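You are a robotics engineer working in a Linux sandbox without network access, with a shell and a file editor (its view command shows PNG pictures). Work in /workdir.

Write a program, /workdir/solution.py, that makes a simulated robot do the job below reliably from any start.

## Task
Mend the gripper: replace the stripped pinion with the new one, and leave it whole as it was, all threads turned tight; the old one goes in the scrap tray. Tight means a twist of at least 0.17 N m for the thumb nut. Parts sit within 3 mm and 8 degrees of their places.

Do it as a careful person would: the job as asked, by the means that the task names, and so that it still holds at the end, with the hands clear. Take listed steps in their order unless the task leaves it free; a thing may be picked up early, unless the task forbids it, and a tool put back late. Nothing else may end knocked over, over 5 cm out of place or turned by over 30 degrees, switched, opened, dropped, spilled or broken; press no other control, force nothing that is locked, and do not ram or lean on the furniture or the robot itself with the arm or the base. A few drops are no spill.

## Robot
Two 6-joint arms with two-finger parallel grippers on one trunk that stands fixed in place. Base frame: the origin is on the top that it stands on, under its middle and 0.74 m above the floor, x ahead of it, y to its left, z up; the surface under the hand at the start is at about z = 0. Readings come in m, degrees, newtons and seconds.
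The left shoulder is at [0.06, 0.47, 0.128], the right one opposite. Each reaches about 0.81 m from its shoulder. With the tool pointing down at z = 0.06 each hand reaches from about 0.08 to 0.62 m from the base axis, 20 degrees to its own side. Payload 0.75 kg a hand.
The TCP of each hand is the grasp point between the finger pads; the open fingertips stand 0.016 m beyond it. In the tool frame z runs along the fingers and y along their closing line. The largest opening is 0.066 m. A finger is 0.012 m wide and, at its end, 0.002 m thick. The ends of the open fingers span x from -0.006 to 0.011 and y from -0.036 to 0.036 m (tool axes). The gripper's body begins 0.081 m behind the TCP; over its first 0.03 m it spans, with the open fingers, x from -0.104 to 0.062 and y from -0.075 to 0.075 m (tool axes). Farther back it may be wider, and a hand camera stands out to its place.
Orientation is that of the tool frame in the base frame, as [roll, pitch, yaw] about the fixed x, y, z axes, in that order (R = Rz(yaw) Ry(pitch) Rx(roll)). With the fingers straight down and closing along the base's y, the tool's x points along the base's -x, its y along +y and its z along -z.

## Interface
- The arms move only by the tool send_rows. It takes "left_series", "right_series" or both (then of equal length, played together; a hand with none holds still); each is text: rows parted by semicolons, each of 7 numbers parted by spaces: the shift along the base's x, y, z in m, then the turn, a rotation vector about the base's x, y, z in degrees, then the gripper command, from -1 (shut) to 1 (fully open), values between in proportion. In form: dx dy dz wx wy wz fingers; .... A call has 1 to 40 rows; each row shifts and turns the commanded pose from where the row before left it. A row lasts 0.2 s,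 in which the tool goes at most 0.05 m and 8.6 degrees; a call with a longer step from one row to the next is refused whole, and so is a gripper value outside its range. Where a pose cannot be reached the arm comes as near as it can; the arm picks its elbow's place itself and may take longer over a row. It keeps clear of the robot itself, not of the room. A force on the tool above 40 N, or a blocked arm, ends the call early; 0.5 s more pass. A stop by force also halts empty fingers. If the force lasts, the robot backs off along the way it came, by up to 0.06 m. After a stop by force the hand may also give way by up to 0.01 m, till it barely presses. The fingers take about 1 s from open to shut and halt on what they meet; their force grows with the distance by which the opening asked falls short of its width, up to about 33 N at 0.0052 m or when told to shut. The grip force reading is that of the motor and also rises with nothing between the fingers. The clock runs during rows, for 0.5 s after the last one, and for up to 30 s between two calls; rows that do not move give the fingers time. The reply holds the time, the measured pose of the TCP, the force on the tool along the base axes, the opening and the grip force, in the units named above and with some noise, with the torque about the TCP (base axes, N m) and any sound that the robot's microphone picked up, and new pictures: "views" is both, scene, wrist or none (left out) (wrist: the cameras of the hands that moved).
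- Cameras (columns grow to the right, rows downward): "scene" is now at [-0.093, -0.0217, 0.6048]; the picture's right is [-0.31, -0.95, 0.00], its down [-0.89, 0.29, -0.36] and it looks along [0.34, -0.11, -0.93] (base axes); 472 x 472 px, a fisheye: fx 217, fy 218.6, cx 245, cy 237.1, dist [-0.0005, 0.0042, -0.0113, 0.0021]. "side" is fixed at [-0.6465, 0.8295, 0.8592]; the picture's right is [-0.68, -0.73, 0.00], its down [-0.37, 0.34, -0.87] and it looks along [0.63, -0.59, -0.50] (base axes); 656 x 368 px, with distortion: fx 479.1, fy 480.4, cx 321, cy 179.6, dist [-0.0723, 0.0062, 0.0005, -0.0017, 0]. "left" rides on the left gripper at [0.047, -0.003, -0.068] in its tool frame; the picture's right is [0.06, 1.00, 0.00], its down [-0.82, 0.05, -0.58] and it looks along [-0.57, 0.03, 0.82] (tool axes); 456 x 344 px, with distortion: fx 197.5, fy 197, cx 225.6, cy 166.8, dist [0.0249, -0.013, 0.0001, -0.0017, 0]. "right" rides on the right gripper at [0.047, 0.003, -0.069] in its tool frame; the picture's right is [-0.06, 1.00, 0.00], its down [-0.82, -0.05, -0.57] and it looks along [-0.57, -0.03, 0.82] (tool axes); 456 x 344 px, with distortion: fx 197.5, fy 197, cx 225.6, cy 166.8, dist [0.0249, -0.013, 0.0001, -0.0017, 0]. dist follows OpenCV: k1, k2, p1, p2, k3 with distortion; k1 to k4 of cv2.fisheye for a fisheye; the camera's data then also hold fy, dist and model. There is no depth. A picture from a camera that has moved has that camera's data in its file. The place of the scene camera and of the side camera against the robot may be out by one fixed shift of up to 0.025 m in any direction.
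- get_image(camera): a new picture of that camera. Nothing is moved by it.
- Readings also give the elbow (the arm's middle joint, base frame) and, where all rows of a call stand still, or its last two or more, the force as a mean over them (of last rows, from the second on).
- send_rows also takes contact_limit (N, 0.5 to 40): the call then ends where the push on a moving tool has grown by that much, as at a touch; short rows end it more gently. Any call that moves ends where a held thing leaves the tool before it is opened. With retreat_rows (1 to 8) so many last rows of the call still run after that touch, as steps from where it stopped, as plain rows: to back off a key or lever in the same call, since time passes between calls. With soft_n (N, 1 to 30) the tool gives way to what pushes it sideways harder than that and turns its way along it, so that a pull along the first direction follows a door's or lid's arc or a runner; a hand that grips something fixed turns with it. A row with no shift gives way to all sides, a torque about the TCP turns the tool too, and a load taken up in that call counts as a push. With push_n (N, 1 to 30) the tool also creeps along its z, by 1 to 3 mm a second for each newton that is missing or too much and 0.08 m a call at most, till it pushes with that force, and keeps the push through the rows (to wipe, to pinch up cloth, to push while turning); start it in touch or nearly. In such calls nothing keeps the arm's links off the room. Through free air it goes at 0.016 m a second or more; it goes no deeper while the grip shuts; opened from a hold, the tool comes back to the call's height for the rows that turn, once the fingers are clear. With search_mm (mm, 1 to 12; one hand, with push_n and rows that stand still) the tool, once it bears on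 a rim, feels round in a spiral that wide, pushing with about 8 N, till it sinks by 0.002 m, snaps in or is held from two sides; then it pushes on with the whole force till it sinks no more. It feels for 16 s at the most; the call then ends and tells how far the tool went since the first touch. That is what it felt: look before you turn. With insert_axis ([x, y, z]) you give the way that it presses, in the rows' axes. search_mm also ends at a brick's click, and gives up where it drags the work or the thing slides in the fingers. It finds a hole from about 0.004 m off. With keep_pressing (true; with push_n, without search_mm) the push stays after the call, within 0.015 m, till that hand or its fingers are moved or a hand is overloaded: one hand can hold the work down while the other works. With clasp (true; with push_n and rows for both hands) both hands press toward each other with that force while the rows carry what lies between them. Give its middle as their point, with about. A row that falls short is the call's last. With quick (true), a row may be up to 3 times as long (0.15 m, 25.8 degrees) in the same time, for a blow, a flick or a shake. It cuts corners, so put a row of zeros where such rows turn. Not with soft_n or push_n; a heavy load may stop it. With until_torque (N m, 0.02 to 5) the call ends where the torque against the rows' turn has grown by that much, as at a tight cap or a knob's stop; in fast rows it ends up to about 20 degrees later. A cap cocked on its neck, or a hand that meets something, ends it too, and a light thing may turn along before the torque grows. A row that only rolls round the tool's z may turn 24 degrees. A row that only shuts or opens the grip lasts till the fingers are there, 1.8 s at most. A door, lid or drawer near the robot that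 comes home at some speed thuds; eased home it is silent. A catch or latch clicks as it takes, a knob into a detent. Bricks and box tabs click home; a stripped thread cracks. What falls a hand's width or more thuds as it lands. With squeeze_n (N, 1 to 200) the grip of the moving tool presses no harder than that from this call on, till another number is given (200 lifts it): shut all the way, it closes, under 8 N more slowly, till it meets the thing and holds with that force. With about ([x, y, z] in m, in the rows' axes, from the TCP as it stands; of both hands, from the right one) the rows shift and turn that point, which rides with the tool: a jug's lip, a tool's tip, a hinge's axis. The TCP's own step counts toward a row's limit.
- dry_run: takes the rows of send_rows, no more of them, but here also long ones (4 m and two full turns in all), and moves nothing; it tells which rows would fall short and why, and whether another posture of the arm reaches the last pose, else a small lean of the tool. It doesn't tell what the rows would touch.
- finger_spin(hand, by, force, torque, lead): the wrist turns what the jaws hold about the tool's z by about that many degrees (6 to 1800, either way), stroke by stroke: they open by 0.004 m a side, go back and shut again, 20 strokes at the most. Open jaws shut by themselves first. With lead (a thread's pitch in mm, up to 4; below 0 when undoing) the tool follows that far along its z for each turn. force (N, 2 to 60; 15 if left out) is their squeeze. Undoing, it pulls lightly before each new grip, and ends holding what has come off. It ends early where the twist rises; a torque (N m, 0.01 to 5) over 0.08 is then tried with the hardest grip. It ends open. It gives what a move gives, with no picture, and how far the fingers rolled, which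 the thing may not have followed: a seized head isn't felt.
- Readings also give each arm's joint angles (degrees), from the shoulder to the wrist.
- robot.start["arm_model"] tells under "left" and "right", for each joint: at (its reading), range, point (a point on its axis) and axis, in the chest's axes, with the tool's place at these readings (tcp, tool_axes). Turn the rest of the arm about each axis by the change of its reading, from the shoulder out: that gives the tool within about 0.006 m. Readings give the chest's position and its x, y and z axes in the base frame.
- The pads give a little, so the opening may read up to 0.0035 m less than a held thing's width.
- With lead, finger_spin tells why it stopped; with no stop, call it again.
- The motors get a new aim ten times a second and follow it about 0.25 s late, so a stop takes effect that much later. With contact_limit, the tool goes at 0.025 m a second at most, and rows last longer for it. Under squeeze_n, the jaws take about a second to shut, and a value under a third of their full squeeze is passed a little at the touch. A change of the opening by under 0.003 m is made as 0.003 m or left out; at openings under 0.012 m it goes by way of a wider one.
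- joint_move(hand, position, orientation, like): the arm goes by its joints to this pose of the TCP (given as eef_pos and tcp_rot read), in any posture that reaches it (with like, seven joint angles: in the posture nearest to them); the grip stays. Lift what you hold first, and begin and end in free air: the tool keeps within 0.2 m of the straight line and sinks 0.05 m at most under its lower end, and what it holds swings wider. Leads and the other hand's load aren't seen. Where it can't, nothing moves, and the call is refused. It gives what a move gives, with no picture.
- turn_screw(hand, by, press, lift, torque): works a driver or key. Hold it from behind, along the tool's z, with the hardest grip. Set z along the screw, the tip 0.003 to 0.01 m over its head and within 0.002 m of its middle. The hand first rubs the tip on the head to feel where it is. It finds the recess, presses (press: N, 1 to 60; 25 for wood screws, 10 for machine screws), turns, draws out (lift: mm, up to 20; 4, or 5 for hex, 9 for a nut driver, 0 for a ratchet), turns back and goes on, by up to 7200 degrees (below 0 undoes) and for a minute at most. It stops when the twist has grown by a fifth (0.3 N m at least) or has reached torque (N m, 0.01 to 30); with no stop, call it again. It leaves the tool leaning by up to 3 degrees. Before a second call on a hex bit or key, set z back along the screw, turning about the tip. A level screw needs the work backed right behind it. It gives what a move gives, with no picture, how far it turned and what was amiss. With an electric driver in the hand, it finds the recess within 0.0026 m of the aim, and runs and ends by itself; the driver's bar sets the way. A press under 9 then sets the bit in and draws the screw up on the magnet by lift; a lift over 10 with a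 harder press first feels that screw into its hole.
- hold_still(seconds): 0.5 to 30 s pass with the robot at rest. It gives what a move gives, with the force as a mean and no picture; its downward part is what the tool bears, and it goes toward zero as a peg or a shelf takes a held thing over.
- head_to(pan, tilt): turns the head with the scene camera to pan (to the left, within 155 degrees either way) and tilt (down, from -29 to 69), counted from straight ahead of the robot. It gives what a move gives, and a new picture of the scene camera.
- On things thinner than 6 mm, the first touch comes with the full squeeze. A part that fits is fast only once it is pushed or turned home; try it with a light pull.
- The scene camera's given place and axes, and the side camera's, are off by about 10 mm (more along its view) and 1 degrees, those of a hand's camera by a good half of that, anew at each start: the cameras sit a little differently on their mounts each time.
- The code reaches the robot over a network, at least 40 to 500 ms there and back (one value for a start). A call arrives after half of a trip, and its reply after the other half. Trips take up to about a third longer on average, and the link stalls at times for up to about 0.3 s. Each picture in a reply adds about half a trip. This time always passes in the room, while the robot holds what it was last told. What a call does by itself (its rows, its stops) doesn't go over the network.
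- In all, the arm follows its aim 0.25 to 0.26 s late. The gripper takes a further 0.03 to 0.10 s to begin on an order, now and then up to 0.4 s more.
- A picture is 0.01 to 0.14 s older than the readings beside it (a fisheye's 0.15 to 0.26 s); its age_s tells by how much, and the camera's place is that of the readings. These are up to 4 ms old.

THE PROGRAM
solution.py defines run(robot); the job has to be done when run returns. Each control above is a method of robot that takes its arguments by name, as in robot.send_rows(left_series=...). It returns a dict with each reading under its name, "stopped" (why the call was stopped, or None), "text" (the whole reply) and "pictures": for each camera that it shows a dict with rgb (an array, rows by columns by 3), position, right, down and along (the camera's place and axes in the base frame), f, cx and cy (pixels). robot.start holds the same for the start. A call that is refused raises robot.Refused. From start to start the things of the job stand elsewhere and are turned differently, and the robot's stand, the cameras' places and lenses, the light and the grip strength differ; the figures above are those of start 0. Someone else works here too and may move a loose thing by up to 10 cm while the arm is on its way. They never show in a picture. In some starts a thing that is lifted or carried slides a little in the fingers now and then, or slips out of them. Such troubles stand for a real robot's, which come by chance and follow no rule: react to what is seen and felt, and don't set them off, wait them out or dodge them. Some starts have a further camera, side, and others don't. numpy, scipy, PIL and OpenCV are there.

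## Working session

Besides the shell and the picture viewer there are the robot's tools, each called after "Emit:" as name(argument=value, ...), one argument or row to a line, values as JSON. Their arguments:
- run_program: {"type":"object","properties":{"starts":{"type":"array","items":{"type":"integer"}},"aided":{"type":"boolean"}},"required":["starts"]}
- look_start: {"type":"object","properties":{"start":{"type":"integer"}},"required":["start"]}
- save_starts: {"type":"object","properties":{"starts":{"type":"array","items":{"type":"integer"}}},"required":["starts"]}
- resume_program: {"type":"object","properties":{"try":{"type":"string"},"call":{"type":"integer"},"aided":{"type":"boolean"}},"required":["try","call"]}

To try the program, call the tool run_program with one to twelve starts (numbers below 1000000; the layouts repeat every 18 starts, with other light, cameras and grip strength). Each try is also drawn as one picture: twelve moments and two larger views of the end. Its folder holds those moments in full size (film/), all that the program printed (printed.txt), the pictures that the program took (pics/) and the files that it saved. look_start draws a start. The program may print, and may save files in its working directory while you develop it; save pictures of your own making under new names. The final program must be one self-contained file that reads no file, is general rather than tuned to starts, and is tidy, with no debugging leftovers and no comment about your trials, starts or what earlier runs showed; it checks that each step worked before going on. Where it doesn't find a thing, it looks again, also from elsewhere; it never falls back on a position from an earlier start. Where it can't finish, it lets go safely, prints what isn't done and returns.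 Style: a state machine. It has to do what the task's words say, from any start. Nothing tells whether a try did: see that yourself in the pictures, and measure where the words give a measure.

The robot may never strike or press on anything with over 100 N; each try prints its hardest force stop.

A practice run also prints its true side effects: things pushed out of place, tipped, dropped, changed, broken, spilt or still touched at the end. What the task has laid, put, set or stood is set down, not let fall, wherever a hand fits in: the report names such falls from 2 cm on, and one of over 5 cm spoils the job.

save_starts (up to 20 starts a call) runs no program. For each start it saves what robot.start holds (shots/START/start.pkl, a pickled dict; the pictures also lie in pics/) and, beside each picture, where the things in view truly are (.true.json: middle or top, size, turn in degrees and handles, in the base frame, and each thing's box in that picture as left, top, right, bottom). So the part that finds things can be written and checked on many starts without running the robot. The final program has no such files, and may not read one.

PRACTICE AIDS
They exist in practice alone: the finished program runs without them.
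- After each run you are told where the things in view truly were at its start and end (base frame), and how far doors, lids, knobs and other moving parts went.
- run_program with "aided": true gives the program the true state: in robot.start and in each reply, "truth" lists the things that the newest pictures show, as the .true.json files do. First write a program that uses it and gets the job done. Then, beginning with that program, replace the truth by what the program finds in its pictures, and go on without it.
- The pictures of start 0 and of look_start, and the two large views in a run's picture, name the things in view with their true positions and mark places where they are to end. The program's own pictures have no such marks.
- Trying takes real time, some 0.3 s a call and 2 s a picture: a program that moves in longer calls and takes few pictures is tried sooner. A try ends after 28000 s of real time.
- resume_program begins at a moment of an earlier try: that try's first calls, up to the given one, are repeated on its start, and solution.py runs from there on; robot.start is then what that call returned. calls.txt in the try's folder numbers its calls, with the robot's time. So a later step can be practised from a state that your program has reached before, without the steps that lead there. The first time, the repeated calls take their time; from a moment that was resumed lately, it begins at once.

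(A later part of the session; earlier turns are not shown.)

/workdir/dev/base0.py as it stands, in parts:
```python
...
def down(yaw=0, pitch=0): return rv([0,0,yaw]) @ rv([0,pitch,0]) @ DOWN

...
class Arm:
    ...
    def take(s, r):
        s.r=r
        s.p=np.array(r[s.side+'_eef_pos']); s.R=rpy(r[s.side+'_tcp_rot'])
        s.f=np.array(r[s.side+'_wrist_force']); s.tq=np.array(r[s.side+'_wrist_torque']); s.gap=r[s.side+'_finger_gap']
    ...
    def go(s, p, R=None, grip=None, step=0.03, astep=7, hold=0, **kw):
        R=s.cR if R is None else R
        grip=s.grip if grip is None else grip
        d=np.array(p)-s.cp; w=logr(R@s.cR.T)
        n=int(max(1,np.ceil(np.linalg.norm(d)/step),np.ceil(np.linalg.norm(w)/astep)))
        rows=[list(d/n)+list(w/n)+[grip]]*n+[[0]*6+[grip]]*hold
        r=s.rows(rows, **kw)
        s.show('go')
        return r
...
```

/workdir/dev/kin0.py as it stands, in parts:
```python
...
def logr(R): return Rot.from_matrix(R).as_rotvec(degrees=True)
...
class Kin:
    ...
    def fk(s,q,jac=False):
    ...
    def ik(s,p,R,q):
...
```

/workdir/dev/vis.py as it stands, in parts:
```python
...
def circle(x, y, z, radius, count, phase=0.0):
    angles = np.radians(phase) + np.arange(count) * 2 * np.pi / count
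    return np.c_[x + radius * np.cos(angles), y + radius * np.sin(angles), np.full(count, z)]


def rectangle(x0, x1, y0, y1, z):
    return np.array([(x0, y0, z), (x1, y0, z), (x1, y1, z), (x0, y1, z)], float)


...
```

```bash
cd /workdir; python3 -c "
import pickle,numpy as np
np.set_printoptions(precision=2,suppress=True,linewidth=220)
for run in ('004_start6','004_start14'):
  D=pickle.load(open(f'runs/{run}/id.pkl','rb'))
  print(run, 'dt',np.median(np.diff([d[1] for d in D])))
  for j in range(6):
    R=[d for d in D if d[0]==j]
    c=np.array([d[2][j] for d in R]); q=np.array([d[3][j] for d in R]); 
    print(j,'c',c-c[0]); print('  q',q-c[0])
"

```

```text
004_start6 dt 1.0
0 c [ 0.   0.1  0.2  0.3  0.4  0.5  0.4  0.3  0.2  0.1  0.  -0.1  0.   0.1  0.2  0.3  0.4  0.5]
  q [0.03 0.21 0.23 0.37 0.43 0.58 0.58 0.58 0.48 0.4  0.29 0.27 0.25 0.25 0.25 0.42 0.48 0.55]
1 c [ 0.   0.4  0.8  1.2  1.6  2.   2.4  2.8  3.2  2.8  2.4  2.   1.6  1.2  0.8  0.4  0.  -0.4  0.   0.4  0.8  1.2  1.6  2.   2.4  2.8  3.2]
  q [-0.69 -0.6  -0.16  0.5   0.51  0.95  1.51  1.53  2.04  2.22  2.24  2.25  2.2   2.12  2.09  2.    1.61  1.33  1.24  1.25  1.22  1.21  1.27  1.22  1.21  1.82  2.22]
2 c [ 0.    0.25  0.5   0.75  1.    1.25  1.5   1.75  2.    1.75  1.5   1.25  1.    0.75  0.5   0.25  0.   -0.25  0.    0.25  0.5   0.75  1.    1.25  1.5   1.75  2.  ]
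  q [1.1  0.97 1.06 1.02 1.67 1.81 1.84 1.92 2.18 2.15 2.04 1.63 1.2  0.91 0.68 0.61 0.61 0.28 0.33 1.22 1.27 1.31 1.6  1.73 2.34 2.29 2.3 ]
3 c [ 0.    0.25  0.5   0.75  1.    1.25  1.5   1.75  1.5   1.25  1.    0.75  0.5   0.25  0.   -0.25  0.    0.25  0.5   0.75  1.    1.25  1.5   1.75]
  q [-0.58 -0.26 -0.04  0.19  0.51  0.73  1.05  1.37  1.37  1.18  0.63  0.54  0.54 -0.07 -0.07 -0.27 -0.49 -0.21 -0.24  0.5   0.53  0.53  1.27  1.27]
4 c [ 0.   0.2  0.4  0.6  0.8  1.   1.2  1.4  1.2  1.   0.8  0.6  0.4  0.2  0.  -0.2  0.   0.2  0.4  0.6  0.8  1.   1.2  1.4]
  q [-0.58 -0.4   0.02 -0.08 -0.1   0.57  0.61  0.59  0.57  0.59  0.43  0.46  0.3   0.18 -0.12 -0.24 -0.21 -0.18 -0.28  0.31  0.35  0.35  0.66  0.67]
5 c [ 0.    0.25  0.5   0.75  1.    0.75  0.5   0.25  0.   -0.25  0.    0.25  0.5   0.75  1.  ]
  q [-0.28  0.18  0.2   0.41  0.8   0.82  0.82  0.33  0.32 -0.08 -0.08  0.3   0.3   0.63  0.61]
004_start14 dt 0.7999999999999972
0 c [ 0.   0.1  0.2  0.3  0.4  0.5  0.4  0.3  0.2  0.1  0.  -0.1  0.   0.1  0.2  0.3  0.4  0.5]
  q [0.32 0.32 0.34 0.49 0.64 0.65 0.66 0.66 0.65 0.63 0.53 0.47 0.49 0.48 0.52 0.56 0.7  0.76]
1 c [ 0.   0.4  0.8  1.2  1.6  2.   2.4  2.8  3.2  2.8  2.4  2.   1.6  1.2  0.8  0.4  0.  -0.4  0.   0.4  0.8  1.2  1.6  2.   2.4  2.8  3.2]
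  q [-0.48 -0.17  0.18  0.86  1.07  1.25  1.93  2.33  2.87  2.91  2.84  2.93  2.87  2.85  2.8   2.53  1.7   1.55  1.55  1.52  1.47  1.51  1.46  1.61  2.    2.15  2.66]
2 c [ 0.    0.25  0.5   0.75  1.    1.25  1.5   1.75  2.    1.75  1.5   1.25  1.    0.75  0.5   0.25  0.   -0.25  0.    0.25  0.5   0.75  1.    1.25  1.5   1.75  2.  ]
  q [-0.22  0.11  0.57  0.71  0.88  1.31  1.82  1.83  2.06  2.15  2.    1.92  1.42  1.42  1.25  0.97  0.96  0.57  0.77  0.85  0.86  1.14  1.24  1.31  1.3   1.44  1.94]
3 c [ 0.    0.25  0.5   0.75  1.    1.25  1.5   1.75  1.5   1.25  1.    0.75  0.5   0.25  0.   -0.25  0.    0.25  0.5   0.75  1.    1.25  1.5   1.75]
  q [-0.82 -0.6  -0.31 -0.18  0.14  0.36  0.46  1.19  1.19  1.1   0.49  0.36  0.39 -0.16 -0.25 -0.86 -0.67 -0.64 -0.42 -0.07 -0.07  0.7   0.7   0.89]
4 c [ 0.   0.2  0.4  0.6  0.8  1.   1.2  1.4  1.2  1.   0.8  0.6  0.4  0.2  0.  -0.2  0.   0.2  0.4  0.6  0.8  1.   1.2  1.4]
  q [-0.48 -0.26 -0.29 -0.19 -0.1   0.58  0.58  0.68  0.96  1.07  0.84  0.86  0.2   0.2   0.21 -0.44 -0.53 -0.63 -0.65  0.14  0.17  0.64  0.66  0.86]
5 c [ 0.    0.25  0.5   0.75  1.    0.75  0.5   0.25  0.   -0.25  0.    0.25  0.5   0.75  1.  ]
  q [0.17 0.29 0.25 0.61 0.9  1.01 1.   0.76 0.77 0.39 0.36 0.36 0.64 0.64 0.91]
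```

```bash
cd /workdir; cat > dev/lay.py <<'E'
import json,glob,numpy as np,cv2
def things(st):
    T={}
    for f in glob.glob(f'/workdir/shots/{st}/pics/*.true.json'):
        for t in json.load(open(f))['things']:
            if 'centre' in t: T[t['name']]=t
    return T
if __name__=='__main__':
    ims=[]
    for st in range(18):
        T=things(st); im=np.full((300,400,3),255,np.uint8)
        P=lambda x,y:(int(200-y*400),int(270-x*400))
        def box(c,s,yaw,col):
            a=np.radians(yaw); R=np.array([[np.cos(a),-np.sin(a)],[np.sin(a),np.cos(a)]])
            cv2.polylines(im,[np.array([P(*(np.array(c[:2])+R@np.array([i*s[0]/2,j*s[1]/2]))) for i,j in((1,1),(1,-1),(-1,-1),(-1,1))])],True,col,1)
        for sg in (1,-1): cv2.circle(im,P(.06,sg*.47),int(.56*400),(200,200,200))
        cv2.circle(im,P(0,0),16,(0,0,0))
        c=T['bridge plate']['centre']; box(c,(.127,.169),0,(255,0,0))
        for n,col in (('scrap tray',(0,0,255)),('leaflet',(0,150,0)),('new pinion',(0,0,0))):
            if n in T: box(T[n]['centre'],T[n]['size'],T[n]['yaw'],col)
        cv2.putText(im,str(st),(5,20),0,.7,(0,0,0),2); cv2.rectangle(im,(0,0),(399,299),(0,0,0)); ims.append(im)
        print(st,c[:2],[(T[n]['centre'][:2],T[n]['yaw'],T[n]['tilt']) if n in T else None for n in ('new pinion','scrap tray','leaflet')],[k for k in T if k not in('new pinion','scrap tray','leaflet','bridge plate','thumb nut','stripped pinion')])
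    cv2.imwrite('/tmp/m.png',np.vstack([np.hstack(ims[i:i+4] + [np.full((300,400,3),255,np.uint8)]*(4-len(ims[i:i+4]))) for i in range(0,18,4)]))
E
python3 dev/lay.py
```

```text
0 [0.14, -0.07] [([0.196, 0.231], -20.0, 0), ([0.082, -0.23], -118.0, 0), ([0.431, -0.004], -80.0, 0)] ['light switch rocker']
1 [0.14, 0.03] [([0.26, 0.109], -78.0, 0), ([0.153, -0.272], -56.0, 0), ([0.44, 0.159], -102.0, 0)] ['peg stand']
2 [0.19, -0.02] [([0.291, 0.056], 42.0, 34), ([0.103, -0.177], -121.0, 0), ([0.49, 0.022], -98.0, 0)] ['peg stand']
3 [0.19, -0.02] [([0.286, 0.071], 100.0, 0), ([0.3, -0.323], -98.0, 0), ([0.49, -0.075], -94.0, 0)] ['peg stand', 'light switch rocker']
4 [0.14, 0.03] [([0.238, 0.217], 164.0, 0), ([0.152, -0.21], -116.0, 0), ([0.392, 0.046], -87.0, 0)] ['peg stand']
5 [0.14, 0.03] [([0.232, 0.005], -78.0, 0), ([0.151, -0.142], -80.0, 0), ([0.382, -0.055], -87.0, 0)] ['peg stand']
6 [0.19, 0.03] [([0.279, 0.019], -83.0, 0), ([0.298, -0.202], -104.0, 0), ([0.513, -0.022], -90.0, 0)] ['peg stand']
7 [0.14, 0.03] [([0.091, 0.22], -128.0, 0), None, ([0.419, -0.015], -77.0, 0)] ['peg stand', 'light switch rocker', 'second light switch rocker']
8 [0.14, 0.03] [([0.209, 0.324], 11.0, 0), ([0.161, -0.261], -56.0, 0), ([0.448, 0.095], -89.0, 0)] ['peg stand']
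9 [0.14, 0.03] [([0.231, 0.185], -162.0, 29), ([0.22, -0.175], -94.0, 0), ([0.404, 0.12], -92.0, 0)] ['peg stand']
10 [0.14, -0.07] [([0.139, 0.24], -126.0, 0), ([0.185, -0.271], -78.0, 0), ([0.345, 0.036], -91.0, 0)] ['peg stand']
11 [0.14, 0.03] [([0.106, 0.169], -171.0, 0), ([0.075, -0.263], -59.0, 0), ([0.394, 0.006], -80.0, 0)] ['peg stand']
12 [0.14, 0.03] [([0.07, 0.24], 91.0, 0), ([0.076, -0.236], -113.0, 0), ([0.377, -0.021], -79.0, 0)] ['peg stand']
13 [0.19, -0.02] [([0.274, 0.192], -156.0, 0), ([0.104, -0.241], -93.0, 0), ([0.497, -0.055], -81.0, 0)] ['peg stand']
14 [0.14, -0.07] [([0.172, 0.264], 22.0, 0), ([0.048, -0.27], -86.0, 0), ([0.339, 0.021], -98.0, 0)] []
15 [0.14, -0.07] [([0.229, 0.228], -108.0, 0), ([0.04, -0.23], -114.0, 0), ([0.417, -0.05], -81.0, 0)] ['light switch rocker']
16 [0.19, -0.02] [([0.314, 0.184], -168.0, 0), ([0.175, -0.232], -98.0, 0), ([0.409, -0.104], -85.0, 0)] ['peg stand']
17 [0.19, 0.03] [([0.284, 0.333], -128.0, 0), ([0.182, -0.272], -103.0, 0), ([0.488, 0.039], -91.0, 0)] ['peg stand']
```

View /tmp/m.png

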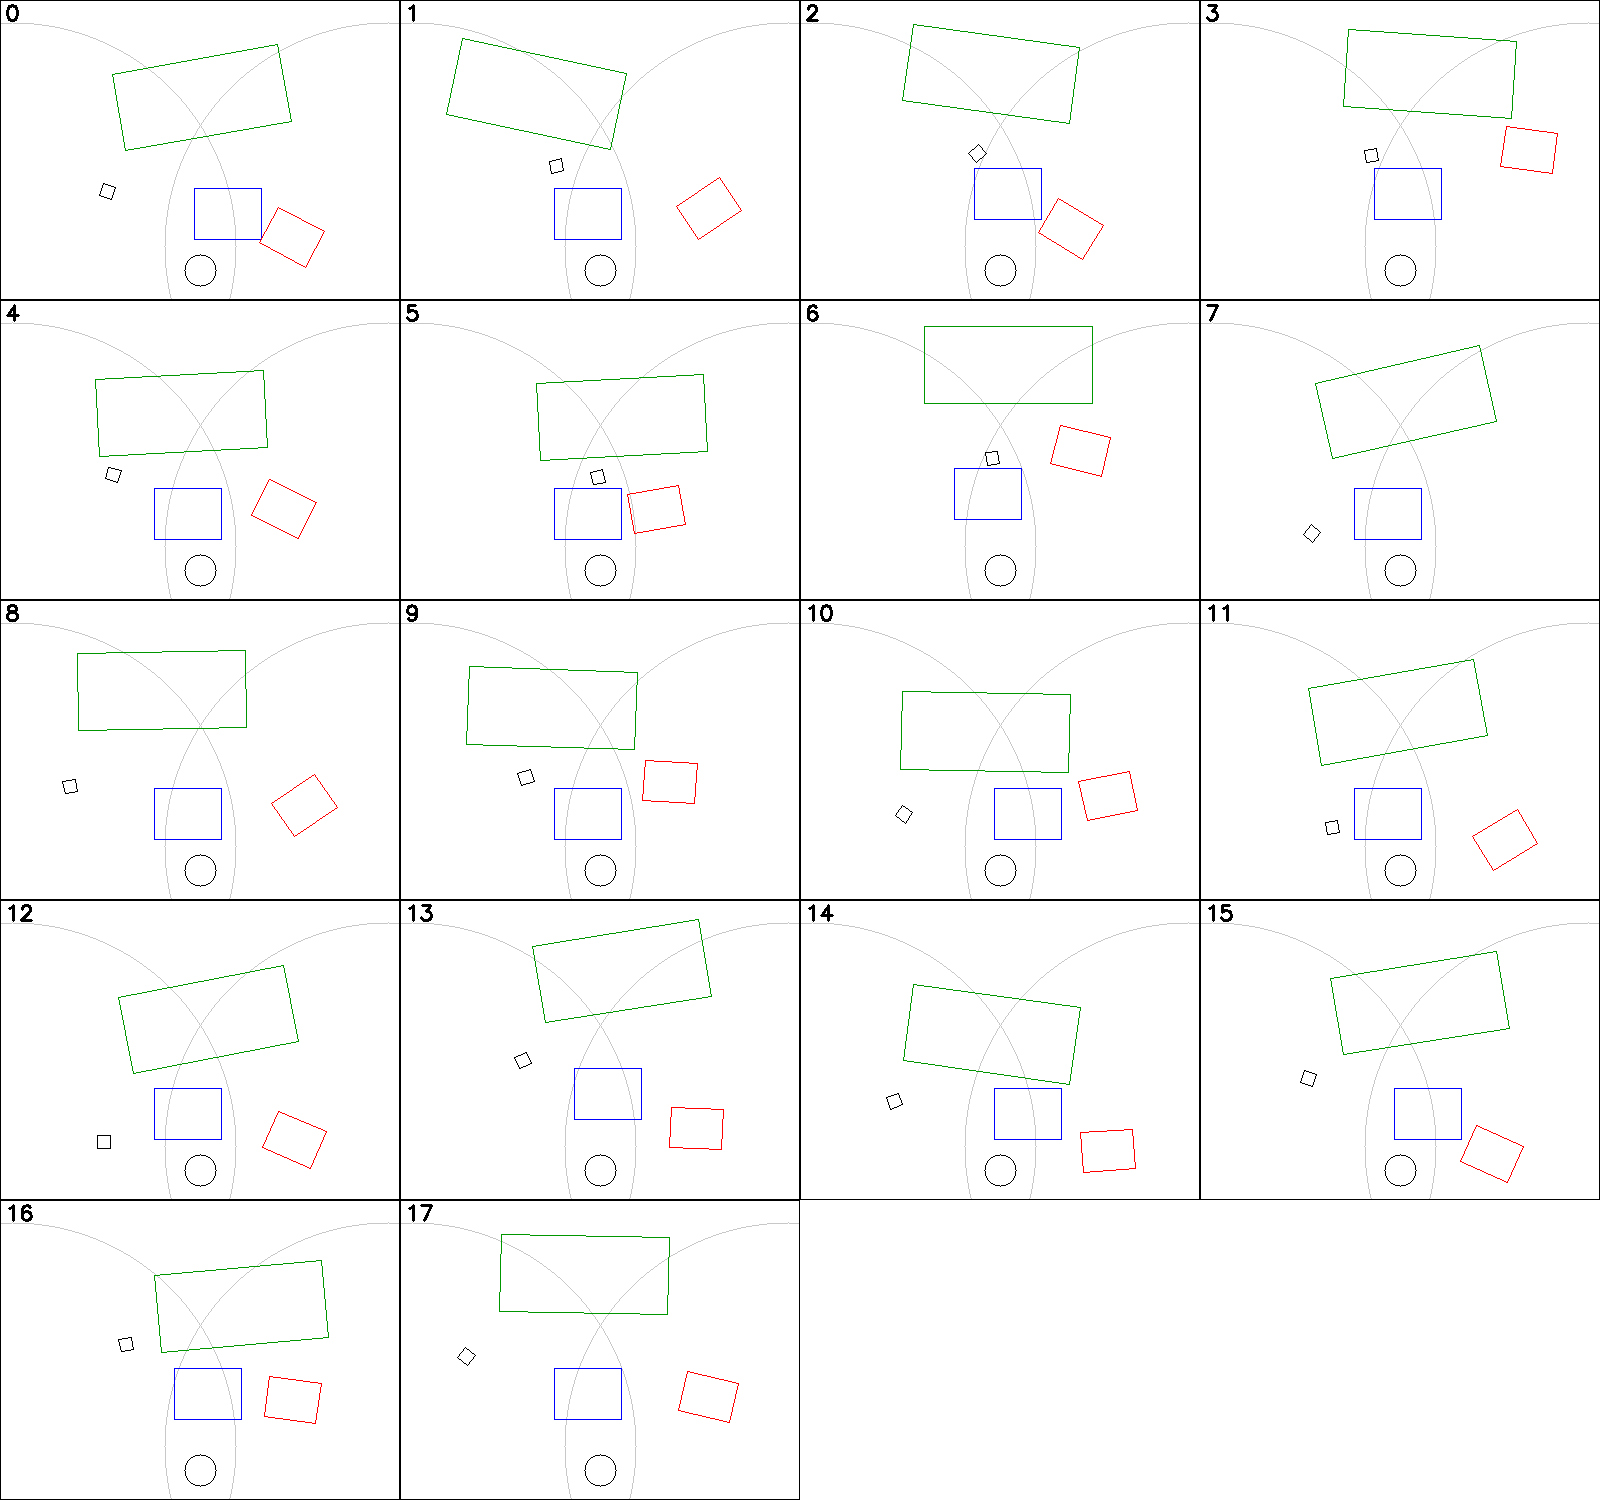

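```bash
cd /workdir; cat dev/base0.py > solution.py; sed -i "s/        s.show('go')/        pass/" solution.py; sed -n '/^J=/,$p' dev/kin0.py >> solution.py; cat >> solution.py <<'E'
def run(robot):
    D=[]
    try:
        side='right'
        A=Arm(robot,side); K=Kin(robot.start,side)
        B=Arm(robot,'left'); B.go([0.25,0.42,0.28])
        A.go([0.2,-0.02,0.22],down(0))
        q=np.array(A.r[side+'_joint angles'])[J]; qc=K.ik(A.cp,A.cR,q)
        def play(offs):
            rows=[]; p0,R0=A.cp,A.cR
            for o in offs:
                p,R=K.fk(qc+o); rows.append(list(p-p0)+list(logr(R@R0.T))+[1]); p0,R0=p,R
            A.rows(rows)
        dl=np.array([0.7,-3.4,1.8,1.7,1.7,1.5])
        ns=dl*[1,0,1,1,1,1]
        V={'fast':[dl,dl,0*dl,0*dl],'med':[dl,dl,dl/2,0*dl,0*dl],'slow':[dl,dl]+[dl*k/5 for k in (4,3,2,1,0,0)],
           'nosh':[ns,ns,0*dl,0*dl],'big':[1.6*dl,1.6*dl,0*dl,0*dl],
           'degauss':[dl*0.8*s*k for k,s in zip(np.linspace(1,0.2,12),[1,-1]*6) for _ in (0,1)][:38]+[0*dl]*2,
           'degauss1':[dl*1.1*s*k for k,s in zip(np.linspace(1,0.1,24),[1,-1]*12)]+[0*dl]*2}
        rng=np.random.default_rng(0); q0=qc.copy()
        for name,offs in V.items():
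            E=[];P=[]
            for k in range(10):
                qc=q0+rng.normal(size=6)*0.15
                play(offs); E.append(K.ik(A.p,A.R,q)-qc); P.append((A.p-K.fk(qc)[0])*1000)
            A.take(robot.hold_still(seconds=2.0)); dr=(A.p-K.fk(qc)[0])*1000-P[-1]
            print(name,'mean',np.round(np.mean(E[1:],0),2),'sd',np.round(np.std(E[1:],0),2),'P',np.round(np.std(P[1:],0),2),'drift',np.round(dr,2))
    finally:
        pass
E
```

```text
(no output)
```

Emit:
run_program(
  starts=[6,14,2,8],
)

```text
start 6: the program crashed; ended at 169 s after 69 calls; force stops 0; side effects: none; picture: runs/005_start6/film.png
truly, at the start (base frame, m): new pinion middle [0.279, 0.019, 0.01], turned -83.0 degrees; bridge plate middle [0.19, 0.03, 0.11], turned -90.0 degrees; thumb nut middle [0.154, 0.03, 0.124], turned -90.0 degrees; thumb nut middle [0.226, 0.03, 0.124], turned -90.0 degrees; stripped pinion middle [0.19, 0.03, 0.084], turned -90.0 degrees; scrap tray top [0.298, -0.202, 0.004], turned -104.0 degrees; scrap tray middle [0.298, -0.202, 0.016], turned -104.0 degrees; leaflet middle [0.513, -0.022, 0.133], turned -90.0 degrees; peg stand middle [0.21, 0.27, 0.012], turned -90.0 degrees
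truly, at the end (base frame, m): new pinion middle [0.279, 0.019, 0.01], turned -83.0 degrees; bridge plate middle [0.19, 0.03, 0.11], turned -90.0 degrees; thumb nut middle [0.154, 0.03, 0.124], turned -90.0 degrees; thumb nut middle [0.226, 0.03, 0.124], turned -90.0 degrees; scrap tray top [0.298, -0.202, 0.004], turned -104.0 degrees; scrap tray middle [0.298, -0.202, 0.016], turned -104.0 degrees; peg stand middle [0.21, 0.27, 0.012], turned -90.0 degrees; leaflet middle [0.513, -0.022, 0.133], turned -90.0 degrees
fast mean [ 0.27 -1.01  1.03 -0.17 -0.04  0.22] sd [0.11 0.2  0.38 0.06 0.3  0.16] P [0.71 0.53 0.73] drift [ 0.5  0.4 -0.1]
med mean [ 0.34 -0.84  0.73 -0.12  0.14  0.2 ] sd [0.1  0.18 0.29 0.13 0.19 0.09] P [0.4  0.61 0.66] drift [0.4 0.8 0.3]
slow mean [ 0.31 -0.87  0.71 -0.21  0.06  0.33] sd [0.08 0.13 0.21 0.12 0.19 0.2 ] P [0.53 0.29 0.64] drift [0.3 0.4 0.1]
nosh mean [ 0.37 -0.37  0.67 -0.29  0.09  0.37] sd [0.1  0.34 0.33 0.08 0.28 0.08] P [0.57 0.88 1.82] drift [0.4 0.4 0.5]
big mean [ 0.23 -0.87  0.75 -0.33  0.09  0.12] sd [0.15 0.23 0.59 0.11 0.41 0.22] P [1.06 0.79 1.98] drift [0.5 0.5 0. ]
degauss mean [ 0.25  0.32  0.39 -0.51 -0.11  0.04] sd [0.06 0.18 0.26 0.08 0.23 0.16] P [0.6  0.59 1.4 ] drift [0.  0.2 1.1]
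Traceback (most recent call last):
  File "solution.py", line 93, in run
    play(offs); E.append(K.ik(A.p,A.R,q)-qc); P.append((A.p-K.fk(qc)[0])*1000)
    ~~~~^^^^^^
  File "solution.py", line 81, in play
    A.rows(rows)
    ~~~~~~^^^^^^
  File "solution.py", line 22, in rows
    r=s.robot.send_rows(**{s.side+'_series':txt}, **kw)
Refused: row 2 steps farther than a row can; nothing moved

start 14: the program crashed; ended at 157 s after 69 calls; force stops 0; side effects: none; picture: runs/005_start14/film.png
truly, at the start (base frame, m): new pinion middle [0.172, 0.264, 0.01], turned 22.0 degrees; bridge plate middle [0.14, -0.07, 0.11], turned -90.0 degrees; thumb nut middle [0.104, -0.07, 0.124], turned -90.0 degrees; thumb nut middle [0.176, -0.07, 0.124], turned -90.0 degrees; scrap tray top [0.048, -0.27, 0.004], turned -86.0 degrees; leaflet middle [0.339, 0.021, 0.133], turned -98.0 degrees; scrap tray middle [0.048, -0.27, 0.016], turned -86.0 degrees
truly, at the end (base frame, m): new pinion middle [0.172, 0.264, 0.01], turned 22.0 degrees; bridge plate middle [0.14, -0.07, 0.11], turned -90.0 degrees; thumb nut middle [0.104, -0.07, 0.124], turned -90.0 degrees; thumb nut middle [0.176, -0.07, 0.124], turned -90.0 degrees; stripped pinion middle [0.14, -0.07, 0.084], turned -90.0 degrees; scrap tray top [0.048, -0.27, 0.004], turned -86.0 degrees; leaflet middle [0.339, 0.021, 0.133], turned -98.0 degrees; peg stand middle [0.16, 0.17, 0.012], turned -90.0 degrees; scrap tray middle [0.048, -0.27, 0.016], turned -86.0 degrees
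fast mean [ 0.45 -0.4   1.05 -0.34 -0.14  0.45] sd [0.15 0.21 0.37 0.13 0.3  0.16] P [0.96 0.65 0.66] drift [0.5 0.6 0.4]
med mean [ 0.5  -0.66  1.18 -0.41 -0.14  0.46] sd [0.07 0.33 0.59 0.1  0.28 0.12] P [0.94 1.29 0.7 ] drift [0.3 0.5 0.3]
slow mean [ 0.34 -0.33  0.79 -0.46 -0.05  0.42] sd [0.12 0.2  0.25 0.09 0.19 0.19] P [0.83 0.63 1.01] drift [0.4 0.5 0.2]
nosh mean [ 0.43  0.    0.88 -0.59  0.08  0.45] sd [0.11 0.29 0.26 0.12 0.19 0.1 ] P [0.72 0.65 2.36] drift [0.5 0.4 0.5]
big mean [ 0.46 -0.06  0.53 -0.53  0.04  0.43] sd [0.15 0.53 1.04 0.07 0.66 0.17] P [1.67 1.44 1.98] drift [0.2 0.6 0.4]
degauss mean [ 0.3   0.96  0.07 -0.72 -0.16  0.04] sd [0.1  0.22 0.39 0.11 0.25 0.19] P [0.73 0.8  1.62] drift [0.  0.  0.7]
Traceback (most recent call last):
  File "solution.py", line 93, in run
    play(offs); E.append(K.ik(A.p,A.R,q)-qc); P.append((A.p-K.fk(qc)[0])*1000)
    ~~~~^^^^^^
  File "solution.py", line 81, in play
    A.rows(rows)
    ~~~~~~^^^^^^
  File "solution.py", line 22, in rows
    r=s.robot.send_rows(**{s.side+'_series':txt}, **kw)
Refused: row 2 steps farther than a row can; nothing moved

start 2: the program crashed; ended at 172 s after 69 calls; force stops 0; side effects: none; picture: runs/005_start2/film.png
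truly, at the start (base frame, m): new pinion middle [0.291, 0.056, 0.017], turned 42.0 degrees; bridge plate middle [0.19, -0.02, 0.11], turned -90.0 degrees; thumb nut middle [0.154, -0.02, 0.124], turned -90.0 degrees; thumb nut middle [0.226, -0.02, 0.124], turned -90.0 degrees; stripped pinion middle [0.19, -0.02, 0.084], turned -90.0 degrees; scrap tray top [0.103, -0.177, 0.004], turned -121.0 degrees; leaflet middle [0.49, 0.022, 0.133], turned -98.0 degrees; peg stand middle [0.274, 0.108, 0.012], turned -106.0 degrees; scrap tray middle [0.103, -0.177, 0.016], turned -121.0 degrees
truly, at the end (base frame, m): new pinion middle [0.291, 0.056, 0.017], turned 42.0 degrees; bridge plate middle [0.19, -0.02, 0.11], turned -90.0 degrees; thumb nut middle [0.154, -0.02, 0.124], turned -90.0 degrees; thumb nut middle [0.226, -0.02, 0.124], turned -90.0 degrees; stripped pinion middle [0.19, -0.02, 0.084], turned -90.0 degrees; scrap tray top [0.103, -0.177, 0.004], turned -121.0 degrees; peg stand middle [0.274, 0.108, 0.012], turned -106.0 degrees; scrap tray middle [0.103, -0.177, 0.016], turned -121.0 degrees; leaflet middle [0.49, 0.022, 0.133], turned -98.0 degrees
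fast mean [ 0.4  -0.5   0.69 -0.24  0.14  0.4 ] sd [0.12 0.23 0.34 0.09 0.23 0.22] P [0.94 0.82 0.72] drift [1.3 0.6 0.2]
med mean [ 0.36 -0.81  1.07 -0.26  0.08  0.29] sd [0.08 0.24 0.36 0.11 0.25 0.1 ] P [0.57 0.51 0.5 ] drift [0.5 0.5 0.4]
slow mean [ 0.31 -0.83  0.98 -0.31  0.02  0.29] sd [0.06 0.13 0.2  0.14 0.15 0.09] P [0.54 0.51 0.61] drift [0.4 0.5 0.4]
nosh mean [ 0.31 -0.29  0.8  -0.43  0.07  0.34] sd [0.07 0.22 0.35 0.1  0.26 0.13] P [0.34 0.7  2.15] drift [0.9 1.2 0.1]
big mean [ 0.26 -0.44  0.4  -0.4   0.34  0.23] sd [0.14 0.39 0.59 0.12 0.29 0.16] P [1.15 1.36 0.88] drift [0.7 0.5 0.2]
degauss mean [ 0.3   0.36  0.48 -0.71 -0.39  0.13] sd [0.09 0.17 0.31 0.1  0.21 0.14] P [0.74 0.52 1.32] drift [0.2 0.1 0.5]
Traceback (most recent call last):
  File "solution.py", line 93, in run
    play(offs); E.append(K.ik(A.p,A.R,q)-qc); P.append((A.p-K.fk(qc)[0])*1000)
    ~~~~^^^^^^
  File "solution.py", line 81, in play
    A.rows(rows)
    ~~~~~~^^^^^^
  File "solution.py", line 22, in rows
    r=s.robot.send_rows(**{s.side+'_series':txt}, **kw)
Refused: row 2 steps farther than a row can; nothing moved

start 8: the program crashed; ended at 183 s after 69 calls; force stops 0; side effects: none; picture: runs/005_start8/film.png
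truly, at the start (base frame, m): new pinion middle [0.209, 0.324, 0.01], turned 11.0 degrees; bridge plate middle [0.14, 0.03, 0.11], turned -90.0 degrees; thumb nut middle [0.104, 0.03, 0.124], turned -90.0 degrees; thumb nut middle [0.176, 0.03, 0.124], turned -90.0 degrees; stripped pinion middle [0.14, 0.03, 0.084], turned -90.0 degrees; scrap tray top [0.161, -0.261, 0.004], turned -56.0 degrees; leaflet middle [0.448, 0.095, 0.133], turned -89.0 degrees; peg stand middle [0.209, 0.268, 0.012], turned -75.0 degrees; scrap tray middle [0.161, -0.261, 0.016], turned -56.0 degrees
truly, at the end (base frame, m): new pinion middle [0.209, 0.324, 0.01], turned 11.0 degrees; bridge plate middle [0.14, 0.03, 0.11], turned -90.0 degrees; thumb nut middle [0.104, 0.03, 0.124], turned -90.0 degrees; thumb nut middle [0.176, 0.03, 0.124], turned -90.0 degrees; stripped pinion middle [0.14, 0.03, 0.084], turned -90.0 degrees; scrap tray top [0.161, -0.261, 0.004], turned -56.0 degrees; leaflet middle [0.448, 0.095, 0.133], turned -89.0 degrees; peg stand middle [0.209, 0.268, 0.012], turned -75.0 degrees; scrap tray middle [0.161, -0.261, 0.016], turned -56.0 degrees
fast mean [ 0.26 -1.33  1.39  0.02 -0.28  0.33] sd [0.09 0.13 0.22 0.1  0.18 0.16] P [0.68 0.33 0.39] drift [ 0.7  0.7 -0.2]
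med mean [ 0.3  -1.25  1.28 -0.08 -0.28  0.44] sd [0.06 0.13 0.2  0.09 0.13 0.16] P [0.39 0.42 0.69] drift [0.4 0.5 0.3]
slow mean [ 0.25 -1.02  0.81 -0.24  0.06  0.4 ] sd [0.08 0.07 0.12 0.12 0.11 0.11] P [0.4  0.23 0.42] drift [ 0.6  0.5 -0.1]
nosh mean [ 0.17 -0.5   0.78 -0.21  0.07  0.28] sd [0.07 0.23 0.3  0.11 0.19 0.1 ] P [0.34 0.62 2.54] drift [0.6 0.8 0.3]
big mean [ 0.08 -0.95  0.82 -0.24 -0.07  0.22] sd [0.18 0.37 0.7  0.18 0.33 0.23] P [1.37 1.17 0.81] drift [0.4 0.5 0.3]
degauss mean [ 0.15 -0.07  0.78 -0.46 -0.44  0.15] sd [0.07 0.18 0.4  0.12 0.21 0.08] P [0.64 0.76 1.82] drift [0.2 0.1 1. ]
Traceback (most recent call last):
  File "solution.py", line 93, in run
    play(offs); E.append(K.ik(A.p,A.R,q)-qc); P.append((A.p-K.fk(qc)[0])*1000)
    ~~~~^^^^^^
  File "solution.py", line 81, in play
    A.rows(rows)
    ~~~~~~^^^^^^
  File "solution.py", line 22, in rows
    r=s.robot.send_rows(**{s.side+'_series':txt}, **kw)
Refused: row 2 steps farther than a row can; nothing moved
```

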